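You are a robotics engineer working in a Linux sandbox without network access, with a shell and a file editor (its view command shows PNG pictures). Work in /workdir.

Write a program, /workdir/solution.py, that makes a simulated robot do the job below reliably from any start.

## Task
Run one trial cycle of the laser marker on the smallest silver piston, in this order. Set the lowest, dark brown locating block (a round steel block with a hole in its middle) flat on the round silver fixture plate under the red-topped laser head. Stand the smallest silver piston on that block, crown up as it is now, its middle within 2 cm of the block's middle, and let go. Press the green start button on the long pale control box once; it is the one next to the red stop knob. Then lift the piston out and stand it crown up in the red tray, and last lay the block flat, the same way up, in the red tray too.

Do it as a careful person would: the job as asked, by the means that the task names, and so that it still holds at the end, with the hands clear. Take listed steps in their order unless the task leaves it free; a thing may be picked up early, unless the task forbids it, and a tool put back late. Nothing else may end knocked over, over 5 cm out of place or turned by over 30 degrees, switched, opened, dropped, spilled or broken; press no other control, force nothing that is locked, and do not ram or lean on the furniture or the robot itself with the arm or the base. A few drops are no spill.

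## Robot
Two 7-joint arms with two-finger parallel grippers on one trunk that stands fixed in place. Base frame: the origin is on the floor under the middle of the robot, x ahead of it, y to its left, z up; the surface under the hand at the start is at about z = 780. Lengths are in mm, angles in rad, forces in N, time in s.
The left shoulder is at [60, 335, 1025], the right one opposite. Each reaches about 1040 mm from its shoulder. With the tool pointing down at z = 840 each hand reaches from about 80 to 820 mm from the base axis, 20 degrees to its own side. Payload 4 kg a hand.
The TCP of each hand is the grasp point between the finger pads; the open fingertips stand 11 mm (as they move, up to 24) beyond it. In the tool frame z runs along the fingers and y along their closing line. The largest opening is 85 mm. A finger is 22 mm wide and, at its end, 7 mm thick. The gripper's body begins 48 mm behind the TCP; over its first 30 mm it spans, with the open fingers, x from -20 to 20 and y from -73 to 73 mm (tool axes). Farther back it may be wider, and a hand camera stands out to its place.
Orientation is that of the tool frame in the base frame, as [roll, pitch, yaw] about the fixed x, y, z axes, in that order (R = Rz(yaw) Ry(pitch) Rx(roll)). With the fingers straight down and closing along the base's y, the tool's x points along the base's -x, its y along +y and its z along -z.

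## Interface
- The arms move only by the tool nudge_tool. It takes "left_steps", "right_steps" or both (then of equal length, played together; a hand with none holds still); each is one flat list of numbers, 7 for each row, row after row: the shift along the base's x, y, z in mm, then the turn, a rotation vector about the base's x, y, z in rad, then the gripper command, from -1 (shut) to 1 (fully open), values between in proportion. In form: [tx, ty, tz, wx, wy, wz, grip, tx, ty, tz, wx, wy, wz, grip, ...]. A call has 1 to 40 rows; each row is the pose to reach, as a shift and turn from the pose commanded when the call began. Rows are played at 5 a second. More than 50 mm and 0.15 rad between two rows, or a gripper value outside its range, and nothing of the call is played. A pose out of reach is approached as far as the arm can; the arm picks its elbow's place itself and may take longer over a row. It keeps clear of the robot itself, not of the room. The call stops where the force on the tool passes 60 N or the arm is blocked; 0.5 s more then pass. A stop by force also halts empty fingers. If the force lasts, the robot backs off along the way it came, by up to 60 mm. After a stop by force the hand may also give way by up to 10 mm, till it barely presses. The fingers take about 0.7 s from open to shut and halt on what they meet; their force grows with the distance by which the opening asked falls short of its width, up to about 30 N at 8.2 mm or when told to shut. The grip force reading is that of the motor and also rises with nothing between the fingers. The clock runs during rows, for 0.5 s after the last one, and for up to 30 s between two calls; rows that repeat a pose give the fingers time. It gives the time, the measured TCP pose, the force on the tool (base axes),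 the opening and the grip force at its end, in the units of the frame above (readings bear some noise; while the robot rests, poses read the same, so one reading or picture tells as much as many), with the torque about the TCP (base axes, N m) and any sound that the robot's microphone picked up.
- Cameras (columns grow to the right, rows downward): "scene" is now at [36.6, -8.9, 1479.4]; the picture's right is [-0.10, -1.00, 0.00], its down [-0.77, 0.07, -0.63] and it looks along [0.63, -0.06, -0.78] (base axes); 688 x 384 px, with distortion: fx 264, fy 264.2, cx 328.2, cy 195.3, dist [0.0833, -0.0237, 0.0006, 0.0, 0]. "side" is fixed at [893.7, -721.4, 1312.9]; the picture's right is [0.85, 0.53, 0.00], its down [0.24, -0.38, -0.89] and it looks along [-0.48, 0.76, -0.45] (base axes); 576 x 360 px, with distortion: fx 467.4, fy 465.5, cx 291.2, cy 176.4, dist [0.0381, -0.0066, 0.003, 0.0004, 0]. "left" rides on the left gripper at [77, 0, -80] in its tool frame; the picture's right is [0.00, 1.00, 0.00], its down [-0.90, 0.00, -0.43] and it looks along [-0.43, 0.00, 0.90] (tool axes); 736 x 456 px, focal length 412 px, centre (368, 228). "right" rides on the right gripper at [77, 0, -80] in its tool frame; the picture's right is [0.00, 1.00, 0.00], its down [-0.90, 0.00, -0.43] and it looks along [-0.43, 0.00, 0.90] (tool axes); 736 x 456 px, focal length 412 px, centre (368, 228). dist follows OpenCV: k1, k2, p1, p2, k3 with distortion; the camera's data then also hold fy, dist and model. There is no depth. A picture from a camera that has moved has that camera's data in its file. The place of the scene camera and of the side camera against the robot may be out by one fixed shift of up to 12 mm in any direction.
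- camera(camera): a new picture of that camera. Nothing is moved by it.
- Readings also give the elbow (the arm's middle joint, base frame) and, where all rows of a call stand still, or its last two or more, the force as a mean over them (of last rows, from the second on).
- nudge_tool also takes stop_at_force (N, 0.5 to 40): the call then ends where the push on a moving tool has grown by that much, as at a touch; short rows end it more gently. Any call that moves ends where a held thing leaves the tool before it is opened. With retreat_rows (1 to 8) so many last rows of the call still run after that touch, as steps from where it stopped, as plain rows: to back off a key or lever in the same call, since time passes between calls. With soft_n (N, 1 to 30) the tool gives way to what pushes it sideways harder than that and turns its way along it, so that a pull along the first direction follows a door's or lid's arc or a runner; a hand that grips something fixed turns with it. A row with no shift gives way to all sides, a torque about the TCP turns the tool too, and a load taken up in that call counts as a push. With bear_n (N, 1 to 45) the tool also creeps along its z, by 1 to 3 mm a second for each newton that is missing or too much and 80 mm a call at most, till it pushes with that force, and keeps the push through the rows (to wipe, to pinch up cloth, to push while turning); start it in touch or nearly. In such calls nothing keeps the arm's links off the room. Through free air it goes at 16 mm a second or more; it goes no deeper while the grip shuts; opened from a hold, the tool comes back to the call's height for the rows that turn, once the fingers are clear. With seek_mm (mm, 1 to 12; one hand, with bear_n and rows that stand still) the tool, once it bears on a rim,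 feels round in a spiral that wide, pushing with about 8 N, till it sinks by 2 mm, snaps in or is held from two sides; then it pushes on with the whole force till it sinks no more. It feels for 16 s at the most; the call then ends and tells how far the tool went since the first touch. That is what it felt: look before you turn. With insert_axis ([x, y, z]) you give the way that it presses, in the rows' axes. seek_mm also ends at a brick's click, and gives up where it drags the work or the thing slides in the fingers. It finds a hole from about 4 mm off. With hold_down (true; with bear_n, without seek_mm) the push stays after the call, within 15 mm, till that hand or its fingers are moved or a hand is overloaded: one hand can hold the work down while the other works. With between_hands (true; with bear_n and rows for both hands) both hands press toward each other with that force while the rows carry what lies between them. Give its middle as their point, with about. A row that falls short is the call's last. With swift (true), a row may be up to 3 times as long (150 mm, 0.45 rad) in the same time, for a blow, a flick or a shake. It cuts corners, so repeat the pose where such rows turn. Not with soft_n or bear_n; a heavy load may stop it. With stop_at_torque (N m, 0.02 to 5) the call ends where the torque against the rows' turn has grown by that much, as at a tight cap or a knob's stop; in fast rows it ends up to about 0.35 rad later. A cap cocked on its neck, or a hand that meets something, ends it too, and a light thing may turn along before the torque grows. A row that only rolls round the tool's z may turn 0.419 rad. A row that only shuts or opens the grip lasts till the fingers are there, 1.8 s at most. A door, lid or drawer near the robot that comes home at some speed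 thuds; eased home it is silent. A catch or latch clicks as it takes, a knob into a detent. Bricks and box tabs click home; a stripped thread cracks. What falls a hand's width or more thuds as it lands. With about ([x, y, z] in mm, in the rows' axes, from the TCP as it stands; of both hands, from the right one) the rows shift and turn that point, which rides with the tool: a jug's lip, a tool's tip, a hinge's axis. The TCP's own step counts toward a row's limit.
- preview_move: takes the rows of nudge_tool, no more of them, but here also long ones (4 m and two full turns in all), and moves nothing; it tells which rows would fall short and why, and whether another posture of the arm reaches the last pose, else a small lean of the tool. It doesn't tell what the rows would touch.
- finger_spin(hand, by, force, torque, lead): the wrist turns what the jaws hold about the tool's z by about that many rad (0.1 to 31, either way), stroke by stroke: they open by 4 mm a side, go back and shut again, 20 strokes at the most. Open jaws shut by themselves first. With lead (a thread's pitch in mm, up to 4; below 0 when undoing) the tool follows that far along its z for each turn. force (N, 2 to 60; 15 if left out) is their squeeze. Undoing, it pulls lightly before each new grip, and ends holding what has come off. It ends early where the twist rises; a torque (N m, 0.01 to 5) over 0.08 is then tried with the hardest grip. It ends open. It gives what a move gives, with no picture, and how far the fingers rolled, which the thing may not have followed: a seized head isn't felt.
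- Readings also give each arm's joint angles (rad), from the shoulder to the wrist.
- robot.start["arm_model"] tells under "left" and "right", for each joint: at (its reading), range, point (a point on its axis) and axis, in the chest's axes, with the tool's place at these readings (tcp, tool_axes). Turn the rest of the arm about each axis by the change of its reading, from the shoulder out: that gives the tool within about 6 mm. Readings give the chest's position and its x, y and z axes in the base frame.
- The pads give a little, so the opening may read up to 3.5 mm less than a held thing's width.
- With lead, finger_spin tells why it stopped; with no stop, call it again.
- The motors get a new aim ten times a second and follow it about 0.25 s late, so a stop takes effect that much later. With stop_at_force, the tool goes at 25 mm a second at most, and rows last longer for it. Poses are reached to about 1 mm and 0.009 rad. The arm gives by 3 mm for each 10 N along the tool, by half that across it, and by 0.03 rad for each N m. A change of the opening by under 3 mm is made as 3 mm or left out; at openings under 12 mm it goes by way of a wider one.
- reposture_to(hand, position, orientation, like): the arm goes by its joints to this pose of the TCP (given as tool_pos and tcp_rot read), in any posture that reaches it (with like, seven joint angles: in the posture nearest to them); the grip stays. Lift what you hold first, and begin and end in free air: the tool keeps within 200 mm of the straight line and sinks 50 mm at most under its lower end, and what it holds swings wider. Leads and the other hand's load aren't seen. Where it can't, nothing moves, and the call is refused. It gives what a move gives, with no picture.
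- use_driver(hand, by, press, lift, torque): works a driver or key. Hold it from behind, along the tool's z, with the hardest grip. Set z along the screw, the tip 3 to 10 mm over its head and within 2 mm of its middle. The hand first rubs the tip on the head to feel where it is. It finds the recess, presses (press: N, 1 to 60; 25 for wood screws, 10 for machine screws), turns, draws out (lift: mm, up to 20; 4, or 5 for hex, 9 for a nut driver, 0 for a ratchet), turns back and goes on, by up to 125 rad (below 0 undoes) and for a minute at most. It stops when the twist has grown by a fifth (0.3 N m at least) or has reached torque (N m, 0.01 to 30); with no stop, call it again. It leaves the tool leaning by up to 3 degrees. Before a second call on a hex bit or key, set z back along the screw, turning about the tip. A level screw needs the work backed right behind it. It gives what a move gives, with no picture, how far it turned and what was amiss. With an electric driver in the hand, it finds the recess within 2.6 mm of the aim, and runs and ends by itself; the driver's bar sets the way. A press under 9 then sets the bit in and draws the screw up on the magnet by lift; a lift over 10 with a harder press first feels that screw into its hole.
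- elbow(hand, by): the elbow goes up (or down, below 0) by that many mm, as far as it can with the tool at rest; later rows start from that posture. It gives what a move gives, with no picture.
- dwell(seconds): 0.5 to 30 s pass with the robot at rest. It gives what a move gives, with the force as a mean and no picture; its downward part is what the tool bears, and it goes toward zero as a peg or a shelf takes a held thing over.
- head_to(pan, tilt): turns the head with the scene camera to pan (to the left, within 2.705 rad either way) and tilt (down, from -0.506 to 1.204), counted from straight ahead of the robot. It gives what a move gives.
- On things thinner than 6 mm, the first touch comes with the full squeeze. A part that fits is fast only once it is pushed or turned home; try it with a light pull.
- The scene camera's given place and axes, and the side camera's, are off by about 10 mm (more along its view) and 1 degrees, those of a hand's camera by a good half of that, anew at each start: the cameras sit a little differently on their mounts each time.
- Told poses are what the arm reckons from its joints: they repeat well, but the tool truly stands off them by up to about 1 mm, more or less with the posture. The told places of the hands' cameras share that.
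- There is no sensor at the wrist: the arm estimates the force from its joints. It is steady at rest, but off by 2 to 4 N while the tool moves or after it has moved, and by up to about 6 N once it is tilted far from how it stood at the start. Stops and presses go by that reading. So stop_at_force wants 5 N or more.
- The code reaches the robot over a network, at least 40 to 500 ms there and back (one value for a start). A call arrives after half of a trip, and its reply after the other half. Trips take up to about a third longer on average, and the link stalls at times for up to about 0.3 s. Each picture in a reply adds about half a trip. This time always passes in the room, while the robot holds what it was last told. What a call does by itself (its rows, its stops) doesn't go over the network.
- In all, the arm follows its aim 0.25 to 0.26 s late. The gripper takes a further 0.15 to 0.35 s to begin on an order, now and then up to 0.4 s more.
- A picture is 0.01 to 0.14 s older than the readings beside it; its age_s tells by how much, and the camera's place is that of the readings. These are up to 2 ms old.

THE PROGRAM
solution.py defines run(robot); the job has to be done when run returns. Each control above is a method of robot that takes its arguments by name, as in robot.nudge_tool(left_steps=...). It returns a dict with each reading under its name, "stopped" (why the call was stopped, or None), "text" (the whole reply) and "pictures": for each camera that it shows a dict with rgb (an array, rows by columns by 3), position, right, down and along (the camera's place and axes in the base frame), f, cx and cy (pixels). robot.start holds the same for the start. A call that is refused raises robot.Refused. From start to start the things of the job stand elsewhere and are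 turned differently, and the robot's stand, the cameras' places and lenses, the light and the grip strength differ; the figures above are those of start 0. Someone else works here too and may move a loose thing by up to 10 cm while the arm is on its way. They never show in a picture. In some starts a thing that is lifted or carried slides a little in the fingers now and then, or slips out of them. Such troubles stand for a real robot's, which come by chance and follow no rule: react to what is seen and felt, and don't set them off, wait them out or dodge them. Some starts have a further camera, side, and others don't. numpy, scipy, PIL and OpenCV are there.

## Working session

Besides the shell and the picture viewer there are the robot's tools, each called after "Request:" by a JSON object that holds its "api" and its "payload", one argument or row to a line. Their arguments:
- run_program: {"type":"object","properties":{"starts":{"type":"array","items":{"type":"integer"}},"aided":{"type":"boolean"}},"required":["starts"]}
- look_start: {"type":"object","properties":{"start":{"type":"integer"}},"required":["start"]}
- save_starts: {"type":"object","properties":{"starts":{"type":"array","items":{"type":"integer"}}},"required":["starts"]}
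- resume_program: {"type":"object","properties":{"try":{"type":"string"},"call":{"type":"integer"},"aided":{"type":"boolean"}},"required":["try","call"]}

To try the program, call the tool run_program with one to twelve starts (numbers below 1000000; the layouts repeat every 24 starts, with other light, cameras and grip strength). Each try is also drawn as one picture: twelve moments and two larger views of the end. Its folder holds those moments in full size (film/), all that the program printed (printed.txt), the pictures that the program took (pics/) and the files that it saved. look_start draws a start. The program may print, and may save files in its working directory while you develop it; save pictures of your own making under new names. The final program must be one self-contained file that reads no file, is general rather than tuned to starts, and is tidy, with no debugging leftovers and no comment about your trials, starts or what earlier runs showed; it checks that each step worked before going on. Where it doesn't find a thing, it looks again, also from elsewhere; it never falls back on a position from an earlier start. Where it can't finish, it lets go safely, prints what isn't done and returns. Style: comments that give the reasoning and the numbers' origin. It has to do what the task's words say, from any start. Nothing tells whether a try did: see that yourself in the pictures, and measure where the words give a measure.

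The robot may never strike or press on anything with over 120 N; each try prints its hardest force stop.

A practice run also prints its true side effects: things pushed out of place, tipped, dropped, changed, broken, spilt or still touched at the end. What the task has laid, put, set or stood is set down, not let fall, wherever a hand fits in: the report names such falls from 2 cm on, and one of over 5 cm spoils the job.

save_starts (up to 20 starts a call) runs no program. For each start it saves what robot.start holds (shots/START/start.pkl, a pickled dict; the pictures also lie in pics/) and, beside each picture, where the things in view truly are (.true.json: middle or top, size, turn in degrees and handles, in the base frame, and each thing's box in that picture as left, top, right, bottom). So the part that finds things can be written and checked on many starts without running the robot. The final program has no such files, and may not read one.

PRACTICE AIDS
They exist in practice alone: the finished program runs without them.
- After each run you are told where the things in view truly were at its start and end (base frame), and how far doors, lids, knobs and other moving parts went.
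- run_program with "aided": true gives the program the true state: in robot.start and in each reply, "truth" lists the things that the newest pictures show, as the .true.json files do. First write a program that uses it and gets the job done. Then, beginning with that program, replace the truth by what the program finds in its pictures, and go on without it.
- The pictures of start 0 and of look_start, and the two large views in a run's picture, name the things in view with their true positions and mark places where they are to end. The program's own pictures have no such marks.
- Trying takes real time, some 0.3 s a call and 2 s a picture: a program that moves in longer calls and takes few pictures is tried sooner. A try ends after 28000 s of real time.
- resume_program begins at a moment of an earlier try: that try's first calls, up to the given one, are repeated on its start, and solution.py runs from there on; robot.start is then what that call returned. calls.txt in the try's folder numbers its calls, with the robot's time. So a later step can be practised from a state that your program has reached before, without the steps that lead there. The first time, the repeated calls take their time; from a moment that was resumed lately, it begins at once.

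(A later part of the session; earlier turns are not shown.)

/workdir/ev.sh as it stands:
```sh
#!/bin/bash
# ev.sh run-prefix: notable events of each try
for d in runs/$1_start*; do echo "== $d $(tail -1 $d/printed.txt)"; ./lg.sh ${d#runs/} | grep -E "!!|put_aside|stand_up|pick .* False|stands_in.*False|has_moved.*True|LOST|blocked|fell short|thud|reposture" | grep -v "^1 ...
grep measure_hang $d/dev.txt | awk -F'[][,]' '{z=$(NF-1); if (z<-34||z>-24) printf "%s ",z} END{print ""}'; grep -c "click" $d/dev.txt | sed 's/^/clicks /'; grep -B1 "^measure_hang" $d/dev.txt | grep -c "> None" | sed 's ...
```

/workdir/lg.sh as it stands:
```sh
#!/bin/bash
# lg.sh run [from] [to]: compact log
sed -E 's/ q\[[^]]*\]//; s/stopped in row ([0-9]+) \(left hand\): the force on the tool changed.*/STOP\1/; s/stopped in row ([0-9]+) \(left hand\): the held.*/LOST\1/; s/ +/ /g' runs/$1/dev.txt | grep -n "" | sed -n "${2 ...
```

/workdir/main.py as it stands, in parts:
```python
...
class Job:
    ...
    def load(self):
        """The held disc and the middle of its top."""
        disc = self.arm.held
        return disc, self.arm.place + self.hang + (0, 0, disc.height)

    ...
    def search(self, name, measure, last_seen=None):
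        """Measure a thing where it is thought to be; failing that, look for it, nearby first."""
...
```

Request:
{"api": "run_program", "payload": {
  "starts": [30,31,32,33,34,35,36,37]
}}

```text
start 30: the program ran to its end; ended at 426 s after 258 calls; force stops 0; side effects: none; picture: runs/010_start30/film.png
truly, at the start (base frame, mm): low dark locating block middle [483.0, -167.0, 797.0], turned 95.0 degrees; marking fixture top [741.0, 256.0, 781.0], turned -90.0 degrees; small silver piston middle [361.0, 140.0, 804.0], turned 143.0 degrees; green start button middle [538.0, -325.0, 826.0], slid to -0.0 (shut 0.0, open 2.0); reject tray top [363.0, -407.0, 784.0], turned -113.0 degrees; red stop knob middle [538.0, -391.0, 852.0], slid to 0.0 (shut 0.0, open 7.0); red reject tray middle [363.0, -407.0, 802.0], turned -113.0 degrees; extractor switch middle [535.0, -457.0, 834.0], turned to 40.0 degrees (shut -40.0, open 40.0); dark piston middle [684.0, 34.0, 822.0], turned -75.0 degrees; dark piston middle [657.0, -87.0, 822.0], turned 28.0 degrees; grade dial middle [535.0, -522.0, 834.0], turned to -45.0 degrees (shut -45.0, open 45.0); computer mouse middle [685.0, -350.0, 802.0], turned -78.0 degrees
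truly, at the end (base frame, mm): low dark locating block middle [386.0, -361.0, 801.0], turned 34.0 degrees; marking fixture top [741.0, 256.0, 781.0], turned -90.0 degrees; small silver piston middle [349.0, -439.0, 808.0], turned -163.0 degrees; green start button middle [538.0, -325.0, 826.0], slid to -0.0 (shut 0.0, open 2.0); reject tray top [363.0, -407.0, 784.0], turned -113.0 degrees; red reject tray middle [363.0, -407.0, 802.0], turned -113.0 degrees; red stop knob middle [538.0, -391.0, 852.0], slid to 0.0 (shut 0.0, open 7.0); extractor switch middle [535.0, -457.0, 834.0], turned to 40.0 degrees (shut -40.0, open 40.0); grade dial middle [535.0, -522.0, 834.0], turned to -45.0 degrees (shut -45.0, open 45.0); blue reset button middle [538.0, -581.0, 826.0], slid to -0.0 (shut 0.0, open 2.0); small cleaning brush middle [640.0, -550.0, 797.0], turned -90.0 degrees; keyboard drawer middle [358.0, -620.0, 650.0], slid to 0.0 (shut 0.0, open 240.0); computer mouse middle [685.0, -350.0, 802.0], turned -78.0 degrees; rubber stamp middle [630.0, -641.0, 819.0], turned -90.0 degrees; blue mouse mat middle [725.0, -306.0, 781.0], turned -77.0 degrees
truly, parts that move: green start button slides from 0 (shut) to 2 (open) mm: -0 at the start, -0 to 2.5 on the way, -0 at the end; red stop knob slides from 0 (shut) to 7 (open) mm: 0 at the start, 0 to 0 on the way, 0 at the end; extractor switch turns from -40 (shut) to 40 (open) degrees: 40 at the start, 40 to 40 on the way, 40 at the end; grade dial turns from -45 (shut) to 45 (open) degrees: -45 at the start, -45 to -45 on the way, -45 at the end; blue reset button slides from 0 (shut) to 2 (open) mm: -0 at the start, -0 to -0 on the way, -0 at the end; laser head slides from 0 (shut) to 60 (open) mm: -0 at the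 start, -0 to -0 on the way, -0 at the end; keyboard drawer slides from 0 (shut) to 240 (open) mm: 0 at the start, 0 to 0 on the way, 0 at the end; bench scale tare button slides from 0 (shut) to 2 (open) mm: -0 at the start, -0 to -0 on the way, -0 at the end
The trial cycle is done.

start 31: the program ran to its end; ended at 349 s after 289 calls; force stops 0; side effects: none; picture: runs/010_start31/film.png
truly, at the start (base frame, mm): low dark locating block middle [424.0, -8.0, 797.0], turned -179.0 degrees; marking fixture top [741.0, 306.0, 781.0], turned -90.0 degrees; small silver piston middle [484.0, 153.0, 804.0], turned -139.0 degrees; green start button middle [538.0, -275.0, 826.0], slid to -0.0 (shut 0.0, open 2.0); reject tray top [286.0, -144.0, 784.0], turned -90.0 degrees; red stop knob middle [538.0, -341.0, 852.0], slid to 0.0 (shut 0.0, open 7.0); red reject tray middle [286.0, -144.0, 802.0], turned -90.0 degrees; extractor switch middle [535.0, -407.0, 834.0], turned to 40.0 degrees (shut -40.0, open 40.0); dark piston middle [657.0, -37.0, 822.0], turned 28.0 degrees; grade dial middle [535.0, -472.0, 834.0], turned to -45.0 degrees (shut -45.0, open 45.0); computer mouse middle [685.0, -300.0, 802.0], turned -78.0 degrees; blue mouse mat middle [725.0, -256.0, 781.0], turned -77.0 degrees
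truly, at the end (base frame, mm): low dark locating block middle [287.0, -100.0, 801.0], turned -168.0 degrees; marking fixture top [741.0, 306.0, 781.0], turned -90.0 degrees; small silver piston middle [287.0, -200.0, 808.0], turned -10.0 degrees; green start button middle [538.0, -275.0, 826.0], slid to -0.0 (shut 0.0, open 2.0); reject tray top [286.0, -144.0, 784.0], turned -90.0 degrees; red reject tray middle [286.0, -144.0, 802.0], turned -90.0 degrees; red stop knob middle [538.0, -341.0, 852.0], slid to 0.0 (shut 0.0, open 7.0); extractor switch middle [535.0, -407.0, 834.0], turned to 40.0 degrees (shut -40.0, open 40.0); grade dial middle [535.0, -472.0, 834.0], turned to -45.0 degrees (shut -45.0, open 45.0); dark piston middle [657.0, -37.0, 822.0], turned 28.0 degrees
truly, parts that move: green start button slides from 0 (shut) to 2 (open) mm: -0 at the start, -0 to 2.5 on the way, -0 at the end; red stop knob slides from 0 (shut) to 7 (open) mm: 0 at the start, 0 to 0 on the way, 0 at the end; extractor switch turns from -40 (shut) to 40 (open) degrees: 40 at the start, 40 to 40 on the way, 40 at the end; grade dial turns from -45 (shut) to 45 (open) degrees: -45 at the start, -45 to -45 on the way, -45 at the end; laser head slides from 0 (shut) to 60 (open) mm: -0 at the start, -0 to -0 on the way, -0 at the end; blue reset button slides from 0 (shut) to 2 (open) mm: -0 at the start, -0 to -0 on the way, -0 at the end; bench scale tare button slides from 0 (shut) to 2 (open) mm: -0 at the start, -0 to -0 on the way, -0 at the end; power button slides from 0 (shut) to 2 (open) mm: -0 at the start, -0 to -0 on the way, -0 at the end
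The trial cycle is done.

start 32: the program ran to its end; ended at 313 s after 226 calls; force stops 0; side effects: none; picture: runs/010_start32/film.png
truly, at the start (base frame, mm): low dark locating block middle [491.0, 33.0, 797.0], turned -27.0 degrees; marking fixture top [791.0, 256.0, 781.0], turned -90.0 degrees; small silver piston middle [455.0, 316.0, 804.0], turned -63.0 degrees; green start button middle [588.0, -325.0, 826.0], slid to -0.0 (shut 0.0, open 2.0); reject tray top [435.0, -185.0, 784.0], turned 149.0 degrees; red reject tray middle [435.0, -185.0, 802.0], turned 149.0 degrees; red stop knob middle [588.0, -391.0, 852.0], slid to 0.0 (shut 0.0, open 7.0); dark piston middle [707.0, -87.0, 822.0], turned 28.0 degrees
truly, at the end (base frame, mm): low dark locating block middle [392.0, -161.0, 801.0], turned -24.0 degrees; marking fixture top [791.0, 256.0, 781.0], turned -90.0 degrees; small silver piston middle [470.0, -206.0, 808.0], turned -125.0 degrees; green start button middle [588.0, -325.0, 826.0], slid to -0.0 (shut 0.0, open 2.0); reject tray top [435.0, -185.0, 784.0], turned 149.0 degrees; red reject tray middle [435.0, -185.0, 802.0], turned 149.0 degrees; red stop knob middle [588.0, -391.0, 852.0], slid to 0.0 (shut 0.0, open 7.0); dark piston middle [707.0, -87.0, 822.0], turned 28.0 degrees; extractor switch middle [585.0, -458.0, 834.0], turned to 40.0 degrees (shut -40.0, open 40.0); computer mouse middle [735.0, -350.0, 802.0], turned -78.0 degrees; dark piston middle [734.0, 34.0, 822.0], turned -75.0 degrees; grade dial middle [585.0, -522.0, 834.0], turned to -45.0 degrees (shut -45.0, open 45.0); blue mouse mat middle [775.0, -307.0, 781.0], turned -78.0 degrees; silver piston middle [833.0, -240.0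, 821.0], turned -30.0 degrees; dark piston middle [831.0, -60.0, 822.0], turned 10.0 degrees; blue reset button middle [588.0, -581.0, 826.0], slid to -0.0 (shut 0.0, open 2.0)
truly, parts that move: green start button slides from 0 (shut) to 2 (open) mm: -0 at the start, -0 to 2.5 on the way, -0 at the end; red stop knob slides from 0 (shut) to 7 (open) mm: 0 at the start, 0 to 0 on the way, 0 at the end; laser head slides from 0 (shut) to 60 (open) mm: -0 at the start, -0 to -0 on the way, -0 at the end; extractor switch turns from -40 (shut) to 40 (open) degrees: 40 at the start, 40 to 40 on the way, 40 at the end; grade dial turns from -45 (shut) to 45 (open) degrees: -45 at the start, -45 to -45 on the way, -45 at the end; blue reset button slides from 0 (shut) to 2 (open) mm: -0 at the start, -0 to -0 on the way, -0 at the end; bench scale tare button slides from 0 (shut) to 2 (open) mm: -0 at the start, -0 to -0 on the way, -0 at the end; power button slides from 0 (shut) to 2 (open) mm: -0 at the start, -0 to -0 on the way, -0 at the end
The trial cycle is done.

start 33: the program ran to its end; ended at 387 s after 295 calls; force stops 0; side effects: none; picture: runs/010_start33/film.png
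truly, at the start (base frame, mm): low dark locating block middle [264.0, 61.0, 797.0], turned -159.0 degrees; marking fixture top [741.0, 306.0, 781.0], turned -90.0 degrees; small silver piston middle [266.0, 230.0, 804.0], turned 157.0 degrees; green start button middle [538.0, -275.0, 826.0], slid to -0.0 (shut 0.0, open 2.0); reject tray top [388.0, -144.0, 784.0], turned 163.0 degrees; red stop knob middle [538.0, -341.0, 852.0], slid to 0.0 (shut 0.0, open 7.0); red reject tray middle [388.0, -144.0, 802.0], turned 163.0 degrees; dark piston middle [684.0, 84.0, 822.0], turned -75.0 degrees; extractor switch middle [535.0, -408.0, 834.0], turned to 40.0 degrees (shut -40.0, open 40.0); grade dial middle [535.0, -472.0, 834.0], turned to -45.0 degrees (shut -45.0, open 45.0); dark piston middle [657.0, -37.0, 822.0], turned 28.0 degrees
truly, at the end (base frame, mm): low dark locating block middle [440.0, -161.0, 801.0], turned -30.0 degrees; marking fixture top [741.0, 306.0, 781.0], turned -90.0 degrees; small silver piston middle [355.0, -134.0, 808.0], turned 163.0 degrees; green start button middle [538.0, -275.0, 826.0], slid to -0.0 (shut 0.0, open 2.0); reject tray top [388.0, -144.0, 784.0], turned 163.0 degrees; red reject tray middle [388.0, -144.0, 802.0], turned 163.0 degrees; red stop knob middle [538.0, -341.0, 852.0], slid to 0.0 (shut 0.0, open 7.0); dark piston middle [657.0, -37.0, 822.0], turned 28.0 degrees; extractor switch middle [535.0, -408.0, 834.0], turned to 40.0 degrees (shut -40.0, open 40.0); dark piston middle [684.0, 84.0, 822.0], turned -75.0 degrees; computer mouse middle [685.0, -300.0, 802.0], turned -78.0 degrees; grade dial middle [535.0, -472.0, 834.0], turned to -45.0 degrees (shut -45.0, open 45.0)
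truly, parts that move: green start button slides from 0 (shut) to 2 (open) mm: -0 at the start, -0 to 2.5 on the way, -0 at the end; red stop knob slides from 0 (shut) to 7 (open) mm: 0 at the start, 0 to 0 on the way, 0 at the end; extractor switch turns from -40 (shut) to 40 (open) degrees: 40 at the start, 40 to 40 on the way, 40 at the end; grade dial turns from -45 (shut) to 45 (open) degrees: -45 at the start, -45 to -45 on the way, -45 at the end; laser head slides from 0 (shut) to 60 (open) mm: -0 at the start, -0 to -0 on the way, -0 at the end; blue reset button slides from 0 (shut) to 2 (open) mm: -0 at the start, -0 to -0 on the way, -0 at the end
The trial cycle is done.

start 34: the program ran to its end; ended at 311 s after 235 calls; force stops 0; side effects: none; picture: runs/010_start34/film.png
truly, at the start (base frame, mm): low dark locating block middle [463.0, 228.0, 797.0], turned -27.0 degrees; marking fixture top [741.0, 356.0, 781.0], turned -90.0 degrees; small silver piston middle [312.0, 363.0, 804.0], turned 93.0 degrees; green start button middle [538.0, -225.0, 826.0], slid to -0.0 (shut 0.0, open 2.0); reject tray top [399.0, -61.0, 784.0], turned -107.0 degrees; red reject tray middle [399.0, -61.0, 802.0], turned -107.0 degrees; dark piston middle [657.0, 13.0, 822.0], turned 28.0 degrees; red stop knob middle [538.0, -291.0, 852.0], slid to 0.0 (shut 0.0, open 7.0); dark piston middle [684.0, 134.0, 822.0], turned -75.0 degrees; extractor switch middle [535.0, -358.0, 834.0], turned to 40.0 degrees (shut -40.0, open 40.0); computer mouse middle [685.0, -250.0, 802.0], turned -78.0 degrees; dark piston middle [781.0, 40.0, 822.0], turned 10.0 degrees; blue mouse mat middle [725.0, -207.0, 781.0], turned -78.0 degrees; silver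 piston middle [783.0, -140.0, 821.0], turned -30.0 degrees; grade dial middle [535.0, -422.0, 834.0], turned to -45.0 degrees (shut -45.0, open 45.0)
truly, at the end (base frame, mm): low dark locating block middle [475.0, 154.0, 797.0], turned -22.0 degrees; marking fixture top [741.0, 356.0, 781.0], turned -90.0 degrees; small silver piston middle [390.0, -95.0, 808.0], turned 142.0 degrees; green start button middle [538.0, -225.0, 826.0], slid to -0.0 (shut 0.0, open 2.0); reject tray top [399.0, -61.0, 784.0], turned -107.0 degrees; dark piston middle [684.0, 134.0, 822.0], turned -75.0 degrees; dark piston middle [657.0, 13.0, 822.0], turned 28.0 degrees; red reject tray middle [399.0, -61.0, 802.0], turned -107.0 degrees; dark piston middle [781.0, 40.0, 822.0], turned 10.0 degrees
truly, parts that move: green start button slides from 0 (shut) to 2 (open) mm: -0 at the start, -0 to 2.5 on the way, -0 at the end; red stop knob slides from 0 (shut) to 7 (open) mm: 0 at the start, 0 to 0 on the way, 0 at the end; extractor switch turns from -40 (shut) to 40 (open) degrees: 40 at the start, 40 to 40 on the way, 40 at the end; grade dial turns from -45 (shut) to 45 (open) degrees: -45 at the start, -45 to -45 on the way, -45 at the end; laser head slides from 0 (shut) to 60 (open) mm: -0 at the start, -0 to -0 on the way, -0 at the end; blue reset button slides from 0 (shut) to 2 (open) mm: -0 at the start, -0 to -0 on the way, -0 at the end; bench scale tare button slides from 0 (shut) to 2 (open) mm: -0 at the start, -0 to -0 on the way, -0 at the end; power button slides from 0 (shut) to 2 (open) mm: -0 at the start, -0 to -0 on the way, -0 at the end
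Stopped: the hand did not get to [434.  46. 869.]
Not done: block to the tray

start 35: the program ran to its end; ended at 325 s after 233 calls; force stops 0; side effects: none; picture: runs/010_start35/film.png
truly, at the start (base frame, mm): low dark locating block middle [258.0, 169.0, 797.0], turned -7.0 degrees; marking fixture top [741.0, 306.0, 781.0], turned -90.0 degrees; small silver piston middle [370.0, 51.0, 804.0], turned 56.0 degrees; green start button middle [538.0, -275.0, 826.0], slid to -0.0 (shut 0.0, open 2.0); reject tray top [325.0, -208.0, 784.0], turned -53.0 degrees; red stop knob middle [538.0, -341.0, 852.0], slid to 0.0 (shut 0.0, open 7.0); red reject tray middle [325.0, -208.0, 802.0], turned -53.0 degrees; extractor switch middle [535.0, -408.0, 834.0], turned to 40.0 degrees (shut -40.0, open 40.0); dark piston middle [657.0, -37.0, 822.0], turned 28.0 degrees; dark piston middle [684.0, 84.0, 822.0], turned -75.0 degrees; grade dial middle [535.0, -472.0, 834.0], turned to -45.0 degrees (shut -45.0, open 45.0); computer mouse middle [685.0, -300.0, 802.0], turned -78.0 degrees
truly, at the end (base frame, mm): low dark locating block middle [293.0, -165.0, 801.0], turned 60.0 degrees; marking fixture top [741.0, 306.0, 781.0], turned -90.0 degrees; small silver piston middle [347.0, -236.0, 808.0], turned -1.0 degrees; green start button middle [538.0, -275.0, 826.0], slid to -0.0 (shut 0.0, open 2.0); reject tray top [325.0, -208.0, 784.0], turned -53.0 degrees; red reject tray middle [325.0, -208.0, 802.0], turned -53.0 degrees; red stop knob middle [538.0, -341.0, 852.0], slid to 0.0 (shut 0.0, open 7.0); extractor switch middle [535.0, -408.0, 834.0], turned to 40.0 degrees (shut -40.0, open 40.0); grade dial middle [535.0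, -472.0, 834.0], turned to -45.0 degrees (shut -45.0, open 45.0); dark piston middle [657.0, -37.0, 822.0], turned 28.0 degrees; computer mouse middle [685.0, -300.0, 802.0], turned -78.0 degrees; blue reset button middle [538.0, -531.0, 826.0], slid to -0.0 (shut 0.0, open 2.0); blue mouse mat middle [725.0, -257.0, 781.0], turned -78.0 degrees
truly, parts that move: green start button slides from 0 (shut) to 2 (open) mm: -0 at the start, -0 to 2.5 on the way, -0 at the end; red stop knob slides from 0 (shut) to 7 (open) mm: 0 at the start, 0 to 0 on the way, 0 at the end; extractor switch turns from -40 (shut) to 40 (open) degrees: 40 at the start, 40 to 40 on the way, 40 at the end; grade dial turns from -45 (shut) to 45 (open) degrees: -45 at the start, -45 to -45 on the way, -45 at the end; laser head slides from 0 (shut) to 60 (open) mm: -0 at the start, -0 to -0 on the way, -0 at the end; blue reset button slides from 0 (shut) to 2 (open) mm: -0 at the start, -0 to -0 on the way, -0 at the end; power button slides from 0 (shut) to 2 (open) mm: -0 at the start, -0 to -0 on the way, -0 at the end; bench scale tare button slides from 0 (shut) to 2 (open) mm: -0 at the start, -0 to -0 on the way, -0 at the end
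The trial cycle is done.

start 36: the program ran to its end; ended at 349 s after 246 calls; force stops 0; side effects: none; picture: runs/010_start36/film.png
truly, at the start (base frame, mm): low dark locating block middle [457.0, 279.0, 797.0], turned 167.0 degrees; marking fixture top [791.0, 356.0, 781.0], turned -90.0 degrees; small silver piston middle [535.0, 400.0, 804.0], turned -36.0 degrees; green start button middle [588.0, -225.0, 826.0], slid to -0.0 (shut 0.0, open 2.0); reject tray top [390.0, -187.0, 784.0], turned 132.0 degrees; red reject tray middle [390.0, -187.0, 802.0], turned 132.0 degrees; red stop knob middle [588.0, -291.0, 852.0], slid to 0.0 (shut 0.0, open 7.0); extractor switch middle [585.0, -358.0, 834.0], turned to 40.0 degrees (shut -40.0, open 40.0); dark piston middle [707.0, 13.0, 822.0], turned 28.0 degrees; grade dial middle [585.0, -422.0, 834.0], turned to -45.0 degrees (shut -45.0, open 45.0)
truly, at the end (base frame, mm): low dark locating block middle [354.0, -147.0, 801.0], turned 168.0 degrees; marking fixture top [791.0, 356.0, 781.0], turned -90.0 degrees; small silver piston middle [413.0, -214.0, 808.0], turned 134.0 degrees; green start button middle [588.0, -225.0, 826.0], slid to -0.0 (shut 0.0, open 2.0); reject tray top [390.0, -187.0, 784.0], turned 132.0 degrees; red reject tray middle [390.0, -187.0, 802.0], turned 132.0 degrees; red stop knob middle [588.0, -291.0, 852.0], slid to 0.0 (shut 0.0, open 7.0); extractor switch middle [585.0, -358.0, 834.0], turned to 40.0 degrees (shut -40.0, open 40.0); grade dial middle [585.0, -422.0, 834.0], turned to -45.0 degrees (shut -45.0, open 45.0); blue reset button middle [588.0, -481.0, 826.0], slid to -0.0 (shut 0.0, open 2.0); computer mouse middle [735.0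, -250.0, 802.0], turned -78.0 degrees; dark piston middle [707.0, 13.0, 822.0], turned 28.0 degrees; blue mouse mat middle [775.0, -207.0, 781.0], turned -78.0 degrees; small cleaning brush middle [690.0, -450.0, 797.0], turned -90.0 degrees
truly, parts that move: green start button slides from 0 (shut) to 2 (open) mm: -0 at the start, -0 to 2.5 on the way, -0 at the end; red stop knob slides from 0 (shut) to 7 (open) mm: 0 at the start, 0 to 0 on the way, 0 at the end; extractor switch turns from -40 (shut) to 40 (open) degrees: 40 at the start, 40 to 40 on the way, 40 at the end; grade dial turns from -45 (shut) to 45 (open) degrees: -45 at the start, -45 to -45 on the way, -45 at the end; laser head slides from 0 (shut) to 60 (open) mm: -0 at the start, -0 to -0 on the way, -0 at the end; blue reset button slides from 0 (shut) to 2 (open) mm: -0 at the start, -0 to -0 on the way, -0 at the end; bench scale tare button slides from 0 (shut) to 2 (open) mm: -0 at the start, -0 to -0 on the way, -0 at the end; keyboard drawer slides from 0 (shut) to 240 (open) mm: 0 at the start, 0 to 0 on the way, 0 at the end
The trial cycle is done.

start 37: the program ran to its end; ended at 351 s after 223 calls; force stops 0; side effects: none; picture: runs/010_start37/film.png
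truly, at the start (base frame, mm): low dark locating block middle [524.0, 220.0, 797.0], turned -54.0 degrees; marking fixture top [791.0, 306.0, 781.0], turned -90.0 degrees; small silver piston middle [316.0, 143.0, 804.0], turned 147.0 degrees; green start button middle [588.0, -275.0, 826.0], slid to -0.0 (shut 0.0, open 2.0); reject tray top [367.0, -230.0, 784.0], turned -57.0 degrees; red reject tray middle [367.0, -230.0, 802.0], turned -57.0 degrees; red stop knob middle [588.0, -341.0, 852.0], slid to 0.0 (shut 0.0, open 7.0); dark piston middle [707.0, -37.0, 822.0], turned 28.0 degrees; extractor switch middle [585.0, -408.0, 834.0], turned to 40.0 degrees (shut -40.0, open 40.0); dark piston middle [734.0, 84.0, 822.0], turned -75.0 degrees
truly, at the end (base frame, mm): low dark locating block middle [341.0, -190.0, 801.0], turned -101.0 degrees; marking fixture top [791.0, 306.0, 781.0], turned -90.0 degrees; small silver piston middle [389.0, -264.0, 808.0], turned 113.0 degrees; green start button middle [588.0, -275.0, 826.0], slid to -0.0 (shut 0.0, open 2.0); reject tray top [367.0, -230.0, 784.0], turned -57.0 degrees; red reject tray middle [367.0, -230.0, 802.0], turned -57.0 degrees; red stop knob middle [588.0, -341.0, 852.0], slid to 0.0 (shut 0.0, open 7.0); extractor switch middle [585.0, -408.0, 834.0], turned to 40.0 degrees (shut -40.0, open 40.0); grade dial middle [585.0, -472.0, 834.0], turned to -45.0 degrees (shut -45.0, open 45.0); blue reset button middle [588.0, -531.0, 826.0], slid to -0.0 (shut 0.0, open 2.0); computer mouse middle [735.0, -300.0, 802.0], turned -78.0 degrees; dark piston middle [707.0, -37.0, 822.0], turned 28.0 degrees; blue mouse mat middle [775.0, -257.0, 781.0], turned -78.0 degrees; small cleaning brush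 middle [690.0, -500.0, 797.0], turned -90.0 degrees
truly, parts that move: green start button slides from 0 (shut) to 2 (open) mm: -0 at the start, -0 to 2.5 on the way, -0 at the end; red stop knob slides from 0 (shut) to 7 (open) mm: 0 at the start, 0 to 0 on the way, 0 at the end; extractor switch turns from -40 (shut) to 40 (open) degrees: 40 at the start, 40 to 40 on the way, 40 at the end; laser head slides from 0 (shut) to 60 (open) mm: -0 at the start, -0 to -0 on the way, -0 at the end; grade dial turns from -45 (shut) to 45 (open) degrees: -45 at the start, -45 to -45 on the way, -45 at the end; blue reset button slides from 0 (shut) to 2 (open) mm: -0 at the start, -0 to -0 on the way, -0 at the end; bench scale tare button slides from 0 (shut) to 2 (open) mm: -0 at the start, -0 to -0 on the way, -0 at the end; power button slides from 0 (shut) to 2 (open) mm: -0 at the start, -0 to -0 on the way, -0 at the end
The trial cycle is done.
```

```bash
cd /workdir && ./ev.sh 010; grep -E "^(play|!!|tray_slot|route|jaws)" runs/010_start34/dev.txt | tail -22 | cut -c1-330
```

```text
== runs/010_start30 The trial cycle is done.
212:put_aside [] -> None 
 -45.8  -34.1  -34.5 
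clicks 1
unseen 0
== runs/010_start31 The trial cycle is done.
342:!! play Slipped 
357:reposture [[446.0, 193.4, 920.1], -3.14, -0.3] -> None @[446.5, 193.4, 919.5] h-3.14 t219.4 w85.1 F[-1.1, -0.1, 1.6] 
369:reposture [[449.4, 227.2, 940.0], -0.79] -> None @[449.5, 227.4, 940.1] h-0.79 t245.5 w84.9 F[-1.7, 0.4, 0.0] 
370:stand_up [[446.0, 193.4, 810.1], 3.14] -> None 
503:!! play Slipped 

clicks 1
unseen 0
== runs/010_start32 The trial cycle is done.
 -34.5  -34.2 
clicks 1
unseen 0
== runs/010_start33 The trial cycle is done.
115:!! play Slipped 
322:!! play Slipped 
456:!! play Slipped 
503:!! play Slipped 
 -34.3  -34.2  -34.1  -34.3  -34.3  -34.4  -34.5  -34.1 
clicks 1
unseen 0
== runs/010_start34 Not done: block to the tray
178:put_aside [] -> None 
459:!! transfer ['block', 'tray'] Unfinished the hand did not get to [434. 46. 869.]
484:put_aside [] -> None 
 -38.4  -62.3  -38.7  -38.6  -38.5  -38.1  -38.8  -38.4  -38.3  -38.6  -38.9  -38.4  -38.2  -38.8  -38.8  -38.4  -38.4  -38.7  -38.6  -38.5  -38.3  -35.4  -36.0  -35.7 
clicks 1
unseen 0
== runs/010_start35 The trial cycle is done.

clicks 1
unseen 0
== runs/010_start36 The trial cycle is done.
312:!! play Slipped 
 -34.1  -34.1  -34.1  -34.2 
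clicks 1
unseen 0
== runs/010_start37 The trial cycle is done.

clicks 1
unseen 0
play   -> True @[544.2, 354.0, 869.1] h0.01 t277.6 w72.0 F[0.3, 2.2, -9.1] q[-0.92, 0.99, -1.39, 2.27, -1.22, -0.98, 1.54]   
tray_slot ['block', 82.0]  -> [[415.6, -9.9, 784.0], -1.86] 
route   -> [[461.0, 122.0], [415.6, -9.9]] 
play   -> True @[499.1, 225.7, 870.0] h-0.65 t279.9 w72.0 F[1.9, -1.0, -9.4] q[-0.88, 1.01, -1.43, 2.3, -1.33, -0.68, 2.11]   
play   -> True @[475.4, 163.3, 867.4] h-0.98 t282.2 w72.0 F[-0.6, -0.6, -9.6] q[-0.79, 1.04, -1.42, 2.23, -1.56, -0.58, 2.55]   
play   -> True @[460.4, 121.7, 869.4] h-1.17 t283.7 w72.0 F[0.0, 0.2, -9.7] q[-0.71, 1.08, -1.44, 2.18, -1.7, -0.59, 2.79]   
play   -> True @[447.1, 83.7, 868.9] h-1.37 t285.1 w72.0 F[0.0, 0.5, -9.4] q[-0.62, 1.19, -1.51, 2.1, -1.83, -0.7, 3.06]   
play   -> True @[438.5, 55.1, 869.8] h-1.52 t287.5 w72.0 F[0.7, 1.0, -7.5] q[-0.32, 1.85, -2.22, 2.03, -1.52, -1.64, 3.06]   
play   -> True @[436.5, 53.9, 869.3] h-1.52 t288.4 w72.0 F[-1.5, 0.0, -9.5] q[-0.3, 1.87, -2.24, 2.04, -1.51, -1.67, 3.06]   
play   -> True @[435.5, 52.1, 869.4] h-1.52 t289.3 w72.0 F[0.1, -0.9, -8.9] q[-0.29, 1.88, -2.26, 2.04, -1.5, -1.69, 3.05]   
play   -> True @[435.4, 52.7, 868.7] h-1.52 t290.2 w72.0 F[-0.3, 0.0, -9.3] q[-0.28, 1.89, -2.27, 2.04, -1.5, -1.7, 3.06]   
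!! transfer ['block', 'tray'] Unfinished the hand did not get to [434.  46. 869.]
play   -> True @[449.7, 88.9, 868.7] h-1.25 t292.2 w72.0 F[-0.2, -0.6, -10.1] q[-0.42, 1.8, -2.15, 2.16, -1.44, -1.6, 2.77]   
play   -> True @[463.7, 126.8, 868.9] h-0.96 t293.8 w72.0 F[-1.4, 0.5, -10.1] q[-0.48, 1.77, -2.14, 2.26, -1.35, -1.66, 2.46]   
play   -> True @[463.4, 125.9, 875.9] h-0.97 t294.9 w72.0 F[0.3, 1.3, -12.1] q[-0.48, 1.75, -2.14, 2.26, -1.36, -1.66, 2.45]   
play   -> True @[474.7, 154.7, 876.0] h-0.77 t296.2 w72.0 F[-3.0, -0.6, -10.0] q[-0.52, 1.69, -2.09, 2.31, -1.31, -1.67, 2.23]   
play   -> False @[474.2, 154.7, 815.0] h-0.77 t303.9 w72.0 F[0.0, -1.1, -8.0] q[-0.55, 1.82, -1.95, 2.36, -1.13, -1.63, 2.27] stopped in row 34 (left hand): the force on the tool changed by as much as was asked; the commanded pose now lies on the row's line, as far along as the tool got  
jaws [85.0]  -> None @[474.5, 154.6, 815.1] h-0.77 t305.4 w85.1 F[-0.7, 0.1, 0.9] q[-0.55, 1.82, -1.94, 2.36, -1.13, -1.63, 2.27]   
play   -> True @[473.9, 154.1, 870.2] h-0.77 t307.0 w85.1 F[0.0, -0.5, -2.0] q[-0.53, 1.69, -2.06, 2.32, -1.3, -1.65, 2.23]   
jaws [85.0]  -> None @[473.9, 154.1, 870.4] h-0.77 t308.1 w85.1 F[0.4, -0.9, -2.3] q[-0.53, 1.69, -2.06, 2.32, -1.3, -1.65, 2.23]   
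play   -> True @[474.1, 154.4, 896.8] h-0.77 t309.3 w85.1 F[-1.2, 0.3, -0.3] q[-0.52, 1.62, -2.12, 2.29, -1.37, -1.66, 2.23]   
play   -> True @[473.7, 153.9, 979.9] h-0.76 t310.7 w85.1 F[-0.2, -1.3, -0.6] q[-0.51, 1.46, -2.27, 2.16, -1.56, -1.69, 2.25]   
```

```bash
cd /workdir && cat > t6.py <<'E'
import re,glob,sys,numpy as np
for d in sorted(glob.glob(sys.argv[1])):
    Q=[];out=[]
    for l in open(d+'/dev.txt'):
        m=re.search(r'@(\[.*?\]) h(\S+) t(\S+).* q(\[.*?\])',l)
        if m: q=eval(m.group(4)); Q.append(q); last=(m.group(1),m.group(2),q)
        if len(sys.argv)>2 and l.startswith(('pick','set_down','find [','reposture','prepare','press')): print(l[:22].strip(),*last)
    Q=np.array(Q); print(d[5:],'min',Q.min(0),'max',Q.max(0))
E
python t6.py 'runs/0[01][089]_*'; python t6.py runs/010_start34 1; python - <<'E'
import pickle
s=pickle.load(open('/workdir/shots/0/start.pkl','rb'))
print([j['range'] for j in s['arm_model']['left']['joints']] if 'joints' in s['arm_model']['left'] else s['arm_model']['left'])
E
```

```text
008_start24 min [-1.49  0.1  -1.53  1.04 -2.12 -0.81 -0.34] max [1.7  1.14 0.87 2.36 0.51 1.65 2.58]
008_start25 min [-1.52  0.11 -1.56  1.37 -2.48 -0.57 -0.38] max [1.37 1.04 0.54 2.38 0.49 1.48 2.9 ]
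008_start26 min [-1.49  0.1  -1.63  1.18 -1.93 -1.03 -0.32] max [1.07 1.1  0.25 2.36 0.51 1.53 2.47]
008_start3 min [-1.5   0.1  -2.72  0.98 -2.15 -2.05 -0.54] max [1.08 1.71 0.68 2.38 0.65 1.57 3.06]
009_start27 min [-1.48  0.1  -1.61  0.99 -2.72 -0.73 -0.42] max [1.64 1.14 1.1  2.38 0.68 1.56 2.99]
009_start28 min [-1.48  0.1  -1.7   1.19 -1.92 -0.91 -0.34] max [0.74 1.16 0.27 2.37 0.6  1.42 2.4 ]
009_start29 min [-1.49  0.1  -1.56  0.99 -2.77 -0.71 -0.37] max [1.88 1.09 1.11 2.38 0.46 1.44 2.81]
009_start3 min [-1.5   0.1  -1.61  0.99 -2.7  -0.72 -0.4 ] max [1.58 1.14 1.03 2.38 0.68 1.57 3.03]
010_start30 min [-1.5   0.1  -1.54  0.7  -2.25 -1.05 -0.55] max [1.59 1.22 0.84 2.37 0.56 1.42 2.56]
010_start31 min [-1.49  0.1  -1.51  1.21 -1.98 -0.69 -0.54] max [1.49 1.25 0.52 2.38 1.43 1.42 2.17]
010_start32 min [-1.52  0.1  -1.53  0.81 -0.4  -0.38 -0.7 ] max [1.6  1.21 0.67 2.36 0.67 1.43 1.64]
010_start33 min [-1.49  0.1  -1.61  1.18 -1.98 -0.99 -0.32] max [1.38 1.22 0.63 2.37 0.47 1.43 2.4 ]
010_start34 min [-1.89  0.1  -2.27  1.35 -1.83 -1.7  -0.33] max [0.78 1.89 0.34 2.37 0.39 1.43 3.06]
010_start35 min [-1.49  0.1  -1.6   1.2  -2.62 -0.62 -0.37] max [1.68 1.07 0.92 2.4  0.48 1.49 2.89]
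010_start36 min [-1.54  0.1  -1.5   1.1  -0.19 -0.44 -0.48] max [1.37 1.3  0.36 2.36 0.54 1.49 1.64]
010_start37 min [-1.48  0.1  -1.49  0.91 -1.   -0.48 -0.32] max [1.28 1.19 0.61 2.37 0.34 1.43 1.68]
reposture [[520, 310, [520.4, 310.0, 989.6] -0.01 [-0.12, 0.1, -0.2, 2.18, 0.29, 0.24, -0.33]
find ['fixture plate'] [609.9, 360.8, 964.9] 0.00 [-0.2, 0.33, -0.15, 1.97, -0.0, 0.21, 0.08]
find ['block']  -> [46 [445.1, 252.4, 940.5] -0.81 [-1.19, 0.48, -1.29, 2.29, -0.0, 0.25, 0.85]
find ['piston']  -> [3 [303.0, 393.1, 940.3] -1.20 [-1.89, 0.78, -1.52, 2.21, 0.19, 0.9, 1.47]
find ['start button'] [521.8, -199.7, 940.3] -0.86 [0.78, 0.66, -0.1, 1.48, 0.13, 0.38, -0.09]
find ['fixture plate'] [608.5, 359.9, 964.5] 0.00 [-0.18, 0.33, -0.13, 1.98, -0.04, 0.2, 0.11]
prepare []  -> None [608.5, 359.9, 964.5] 0.00 [-0.18, 0.33, -0.13, 1.98, -0.04, 0.2, 0.11]
find ['block']  -> [46 [441.9, 254.1, 940.7] -0.83 [-1.2, 0.48, -1.29, 2.29, -0.05, 0.27, 0.92]
pick ['block']  -> Tru [463.2, 227.7, 807.8] -0.87 [-0.7, 0.8, -0.78, 2.36, 0.09, -0.19, 0.97]
set_down [[743.9, 353. [743.3, 354.5, 869.5] 0.00 [0.04, 0.72, 0.16, 1.63, -0.69, 0.2, 0.68]
find ['block']  -> [74 [613.6, 354.3, 965.2] -0.00 [0.2, 0.34, 0.34, 1.97, -0.62, 0.27, 0.65]
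find ['piston']  -> [3 [302.1, 390.1, 940.3] -1.23 [-1.27, 0.26, -0.42, 2.22, -0.52, 1.06, 2.41]
pick ['piston']  -> Tr [312.8, 362.4, 810.3] -1.30 [-1.14, 0.67, -0.46, 2.36, -0.56, 0.54, 2.57]
find ['piston']  -> [3 [305.7, 391.7, 940.2] -1.30 [-1.25, 0.29, -0.45, 2.18, -0.47, 1.09, 2.4]
pick ['piston']  -> Tr [314.1, 362.8, 810.3] -1.30 [-1.15, 0.67, -0.48, 2.36, -0.56, 0.53, 2.55]
set_down [[746.0, 353. [746.9, 353.0, 869.5] -0.00 [-0.65, 1.1, -1.2, 1.59, -1.48, -0.84, 2.06]
find ['piston']  -> [7 [613.8, 352.4, 965.2] 0.00 [-0.92, 0.82, -1.44, 1.94, -1.66, -0.87, 1.99]
find ['start button'] [519.7, -203.2, 939.2] -0.86 [0.26, 1.06, -1.31, 1.46, -1.61, -0.97, 2.2]
press_start []  -> Non [535.0, -222.9, 939.1] -0.86 [0.31, 1.08, -1.29, 1.35, -1.65, -0.98, 2.28]
find ['piston']  -> [7 [614.4, 352.6, 965.4] -0.00 [-0.92, 0.82, -1.43, 1.94, -1.65, -0.86, 1.99]
pick ['piston']  -> Tr [746.8, 351.8, 852.4] 0.01 [-0.63, 1.12, -1.16, 1.61, -1.42, -0.81, 1.99]
set_down [[389.1, -95. [389.4, -95.0, 870.5] -0.48 [0.4, 0.86, -1.11, 2.03, -1.4, -1.07, 1.15]
find ['piston']  -> [3 [375.3, -68.9, 938.6] -1.09 [-0.11, 0.92, -1.54, 2.1, -1.56, -0.86, 2.05]
find ['block']  -> [74 [613.6, 354.0, 966.2] 0.00 [-0.93, 0.89, -1.52, 1.94, -1.61, -0.97, 1.98]
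pick ['block']  -> Tru [744.8, 353.7, 816.9] 0.00 [-0.64, 1.22, -1.2, 1.63, -1.29, -0.87, 1.94]
010_start34 min [-1.89  0.1  -2.27  1.35 -1.83 -1.7  -0.33] max [0.78 1.89 0.34 2.37 0.39 1.43 3.06]
{'at': [0.0274, 0.22218, -0.48154, 1.30603, 0.10263, 1.63712, 2.65011], 'range': [[-3.05433, 3.05433], [-2.19911, 2.19911], [-3.05433, 3.05433], [0.03491, 2.53073], [-3.05433, 3.05433], [-2.04204, 2.04204], [-3.05433, 3.05433]], 'point': [[60.0, 330.0, -128.4], [60.1, 335.4, 0.0], [106.7, 340.5, 205.2], [150.0, 333.6, 411.1], [330.3, 229.9, 425.6], [423.4, 179.8, 432.7], [423.4, 179.6, 265.2]], 'axis': [[0.0, 0.0, -1.0], [0.0274, 0.9996, 0.0], [0.2203, -0.006, 0.9754], [0.4758, 0.8736, -0.1021], [0.8795, -0.4712, 0.0667], [0.4722, 0.8815, 0.0002], [0.0005, -0.0001, -1.0]], 'slides': [False, False, False, False, False, False, False], 'tcp': [423.4, 179.6, 123.2], 'tool_axes': [[-1.0, 0.0003, -0.0005], [0.0003, 1.0, -0.0001], [0.0005, -0.0001, -1.0]]}
```

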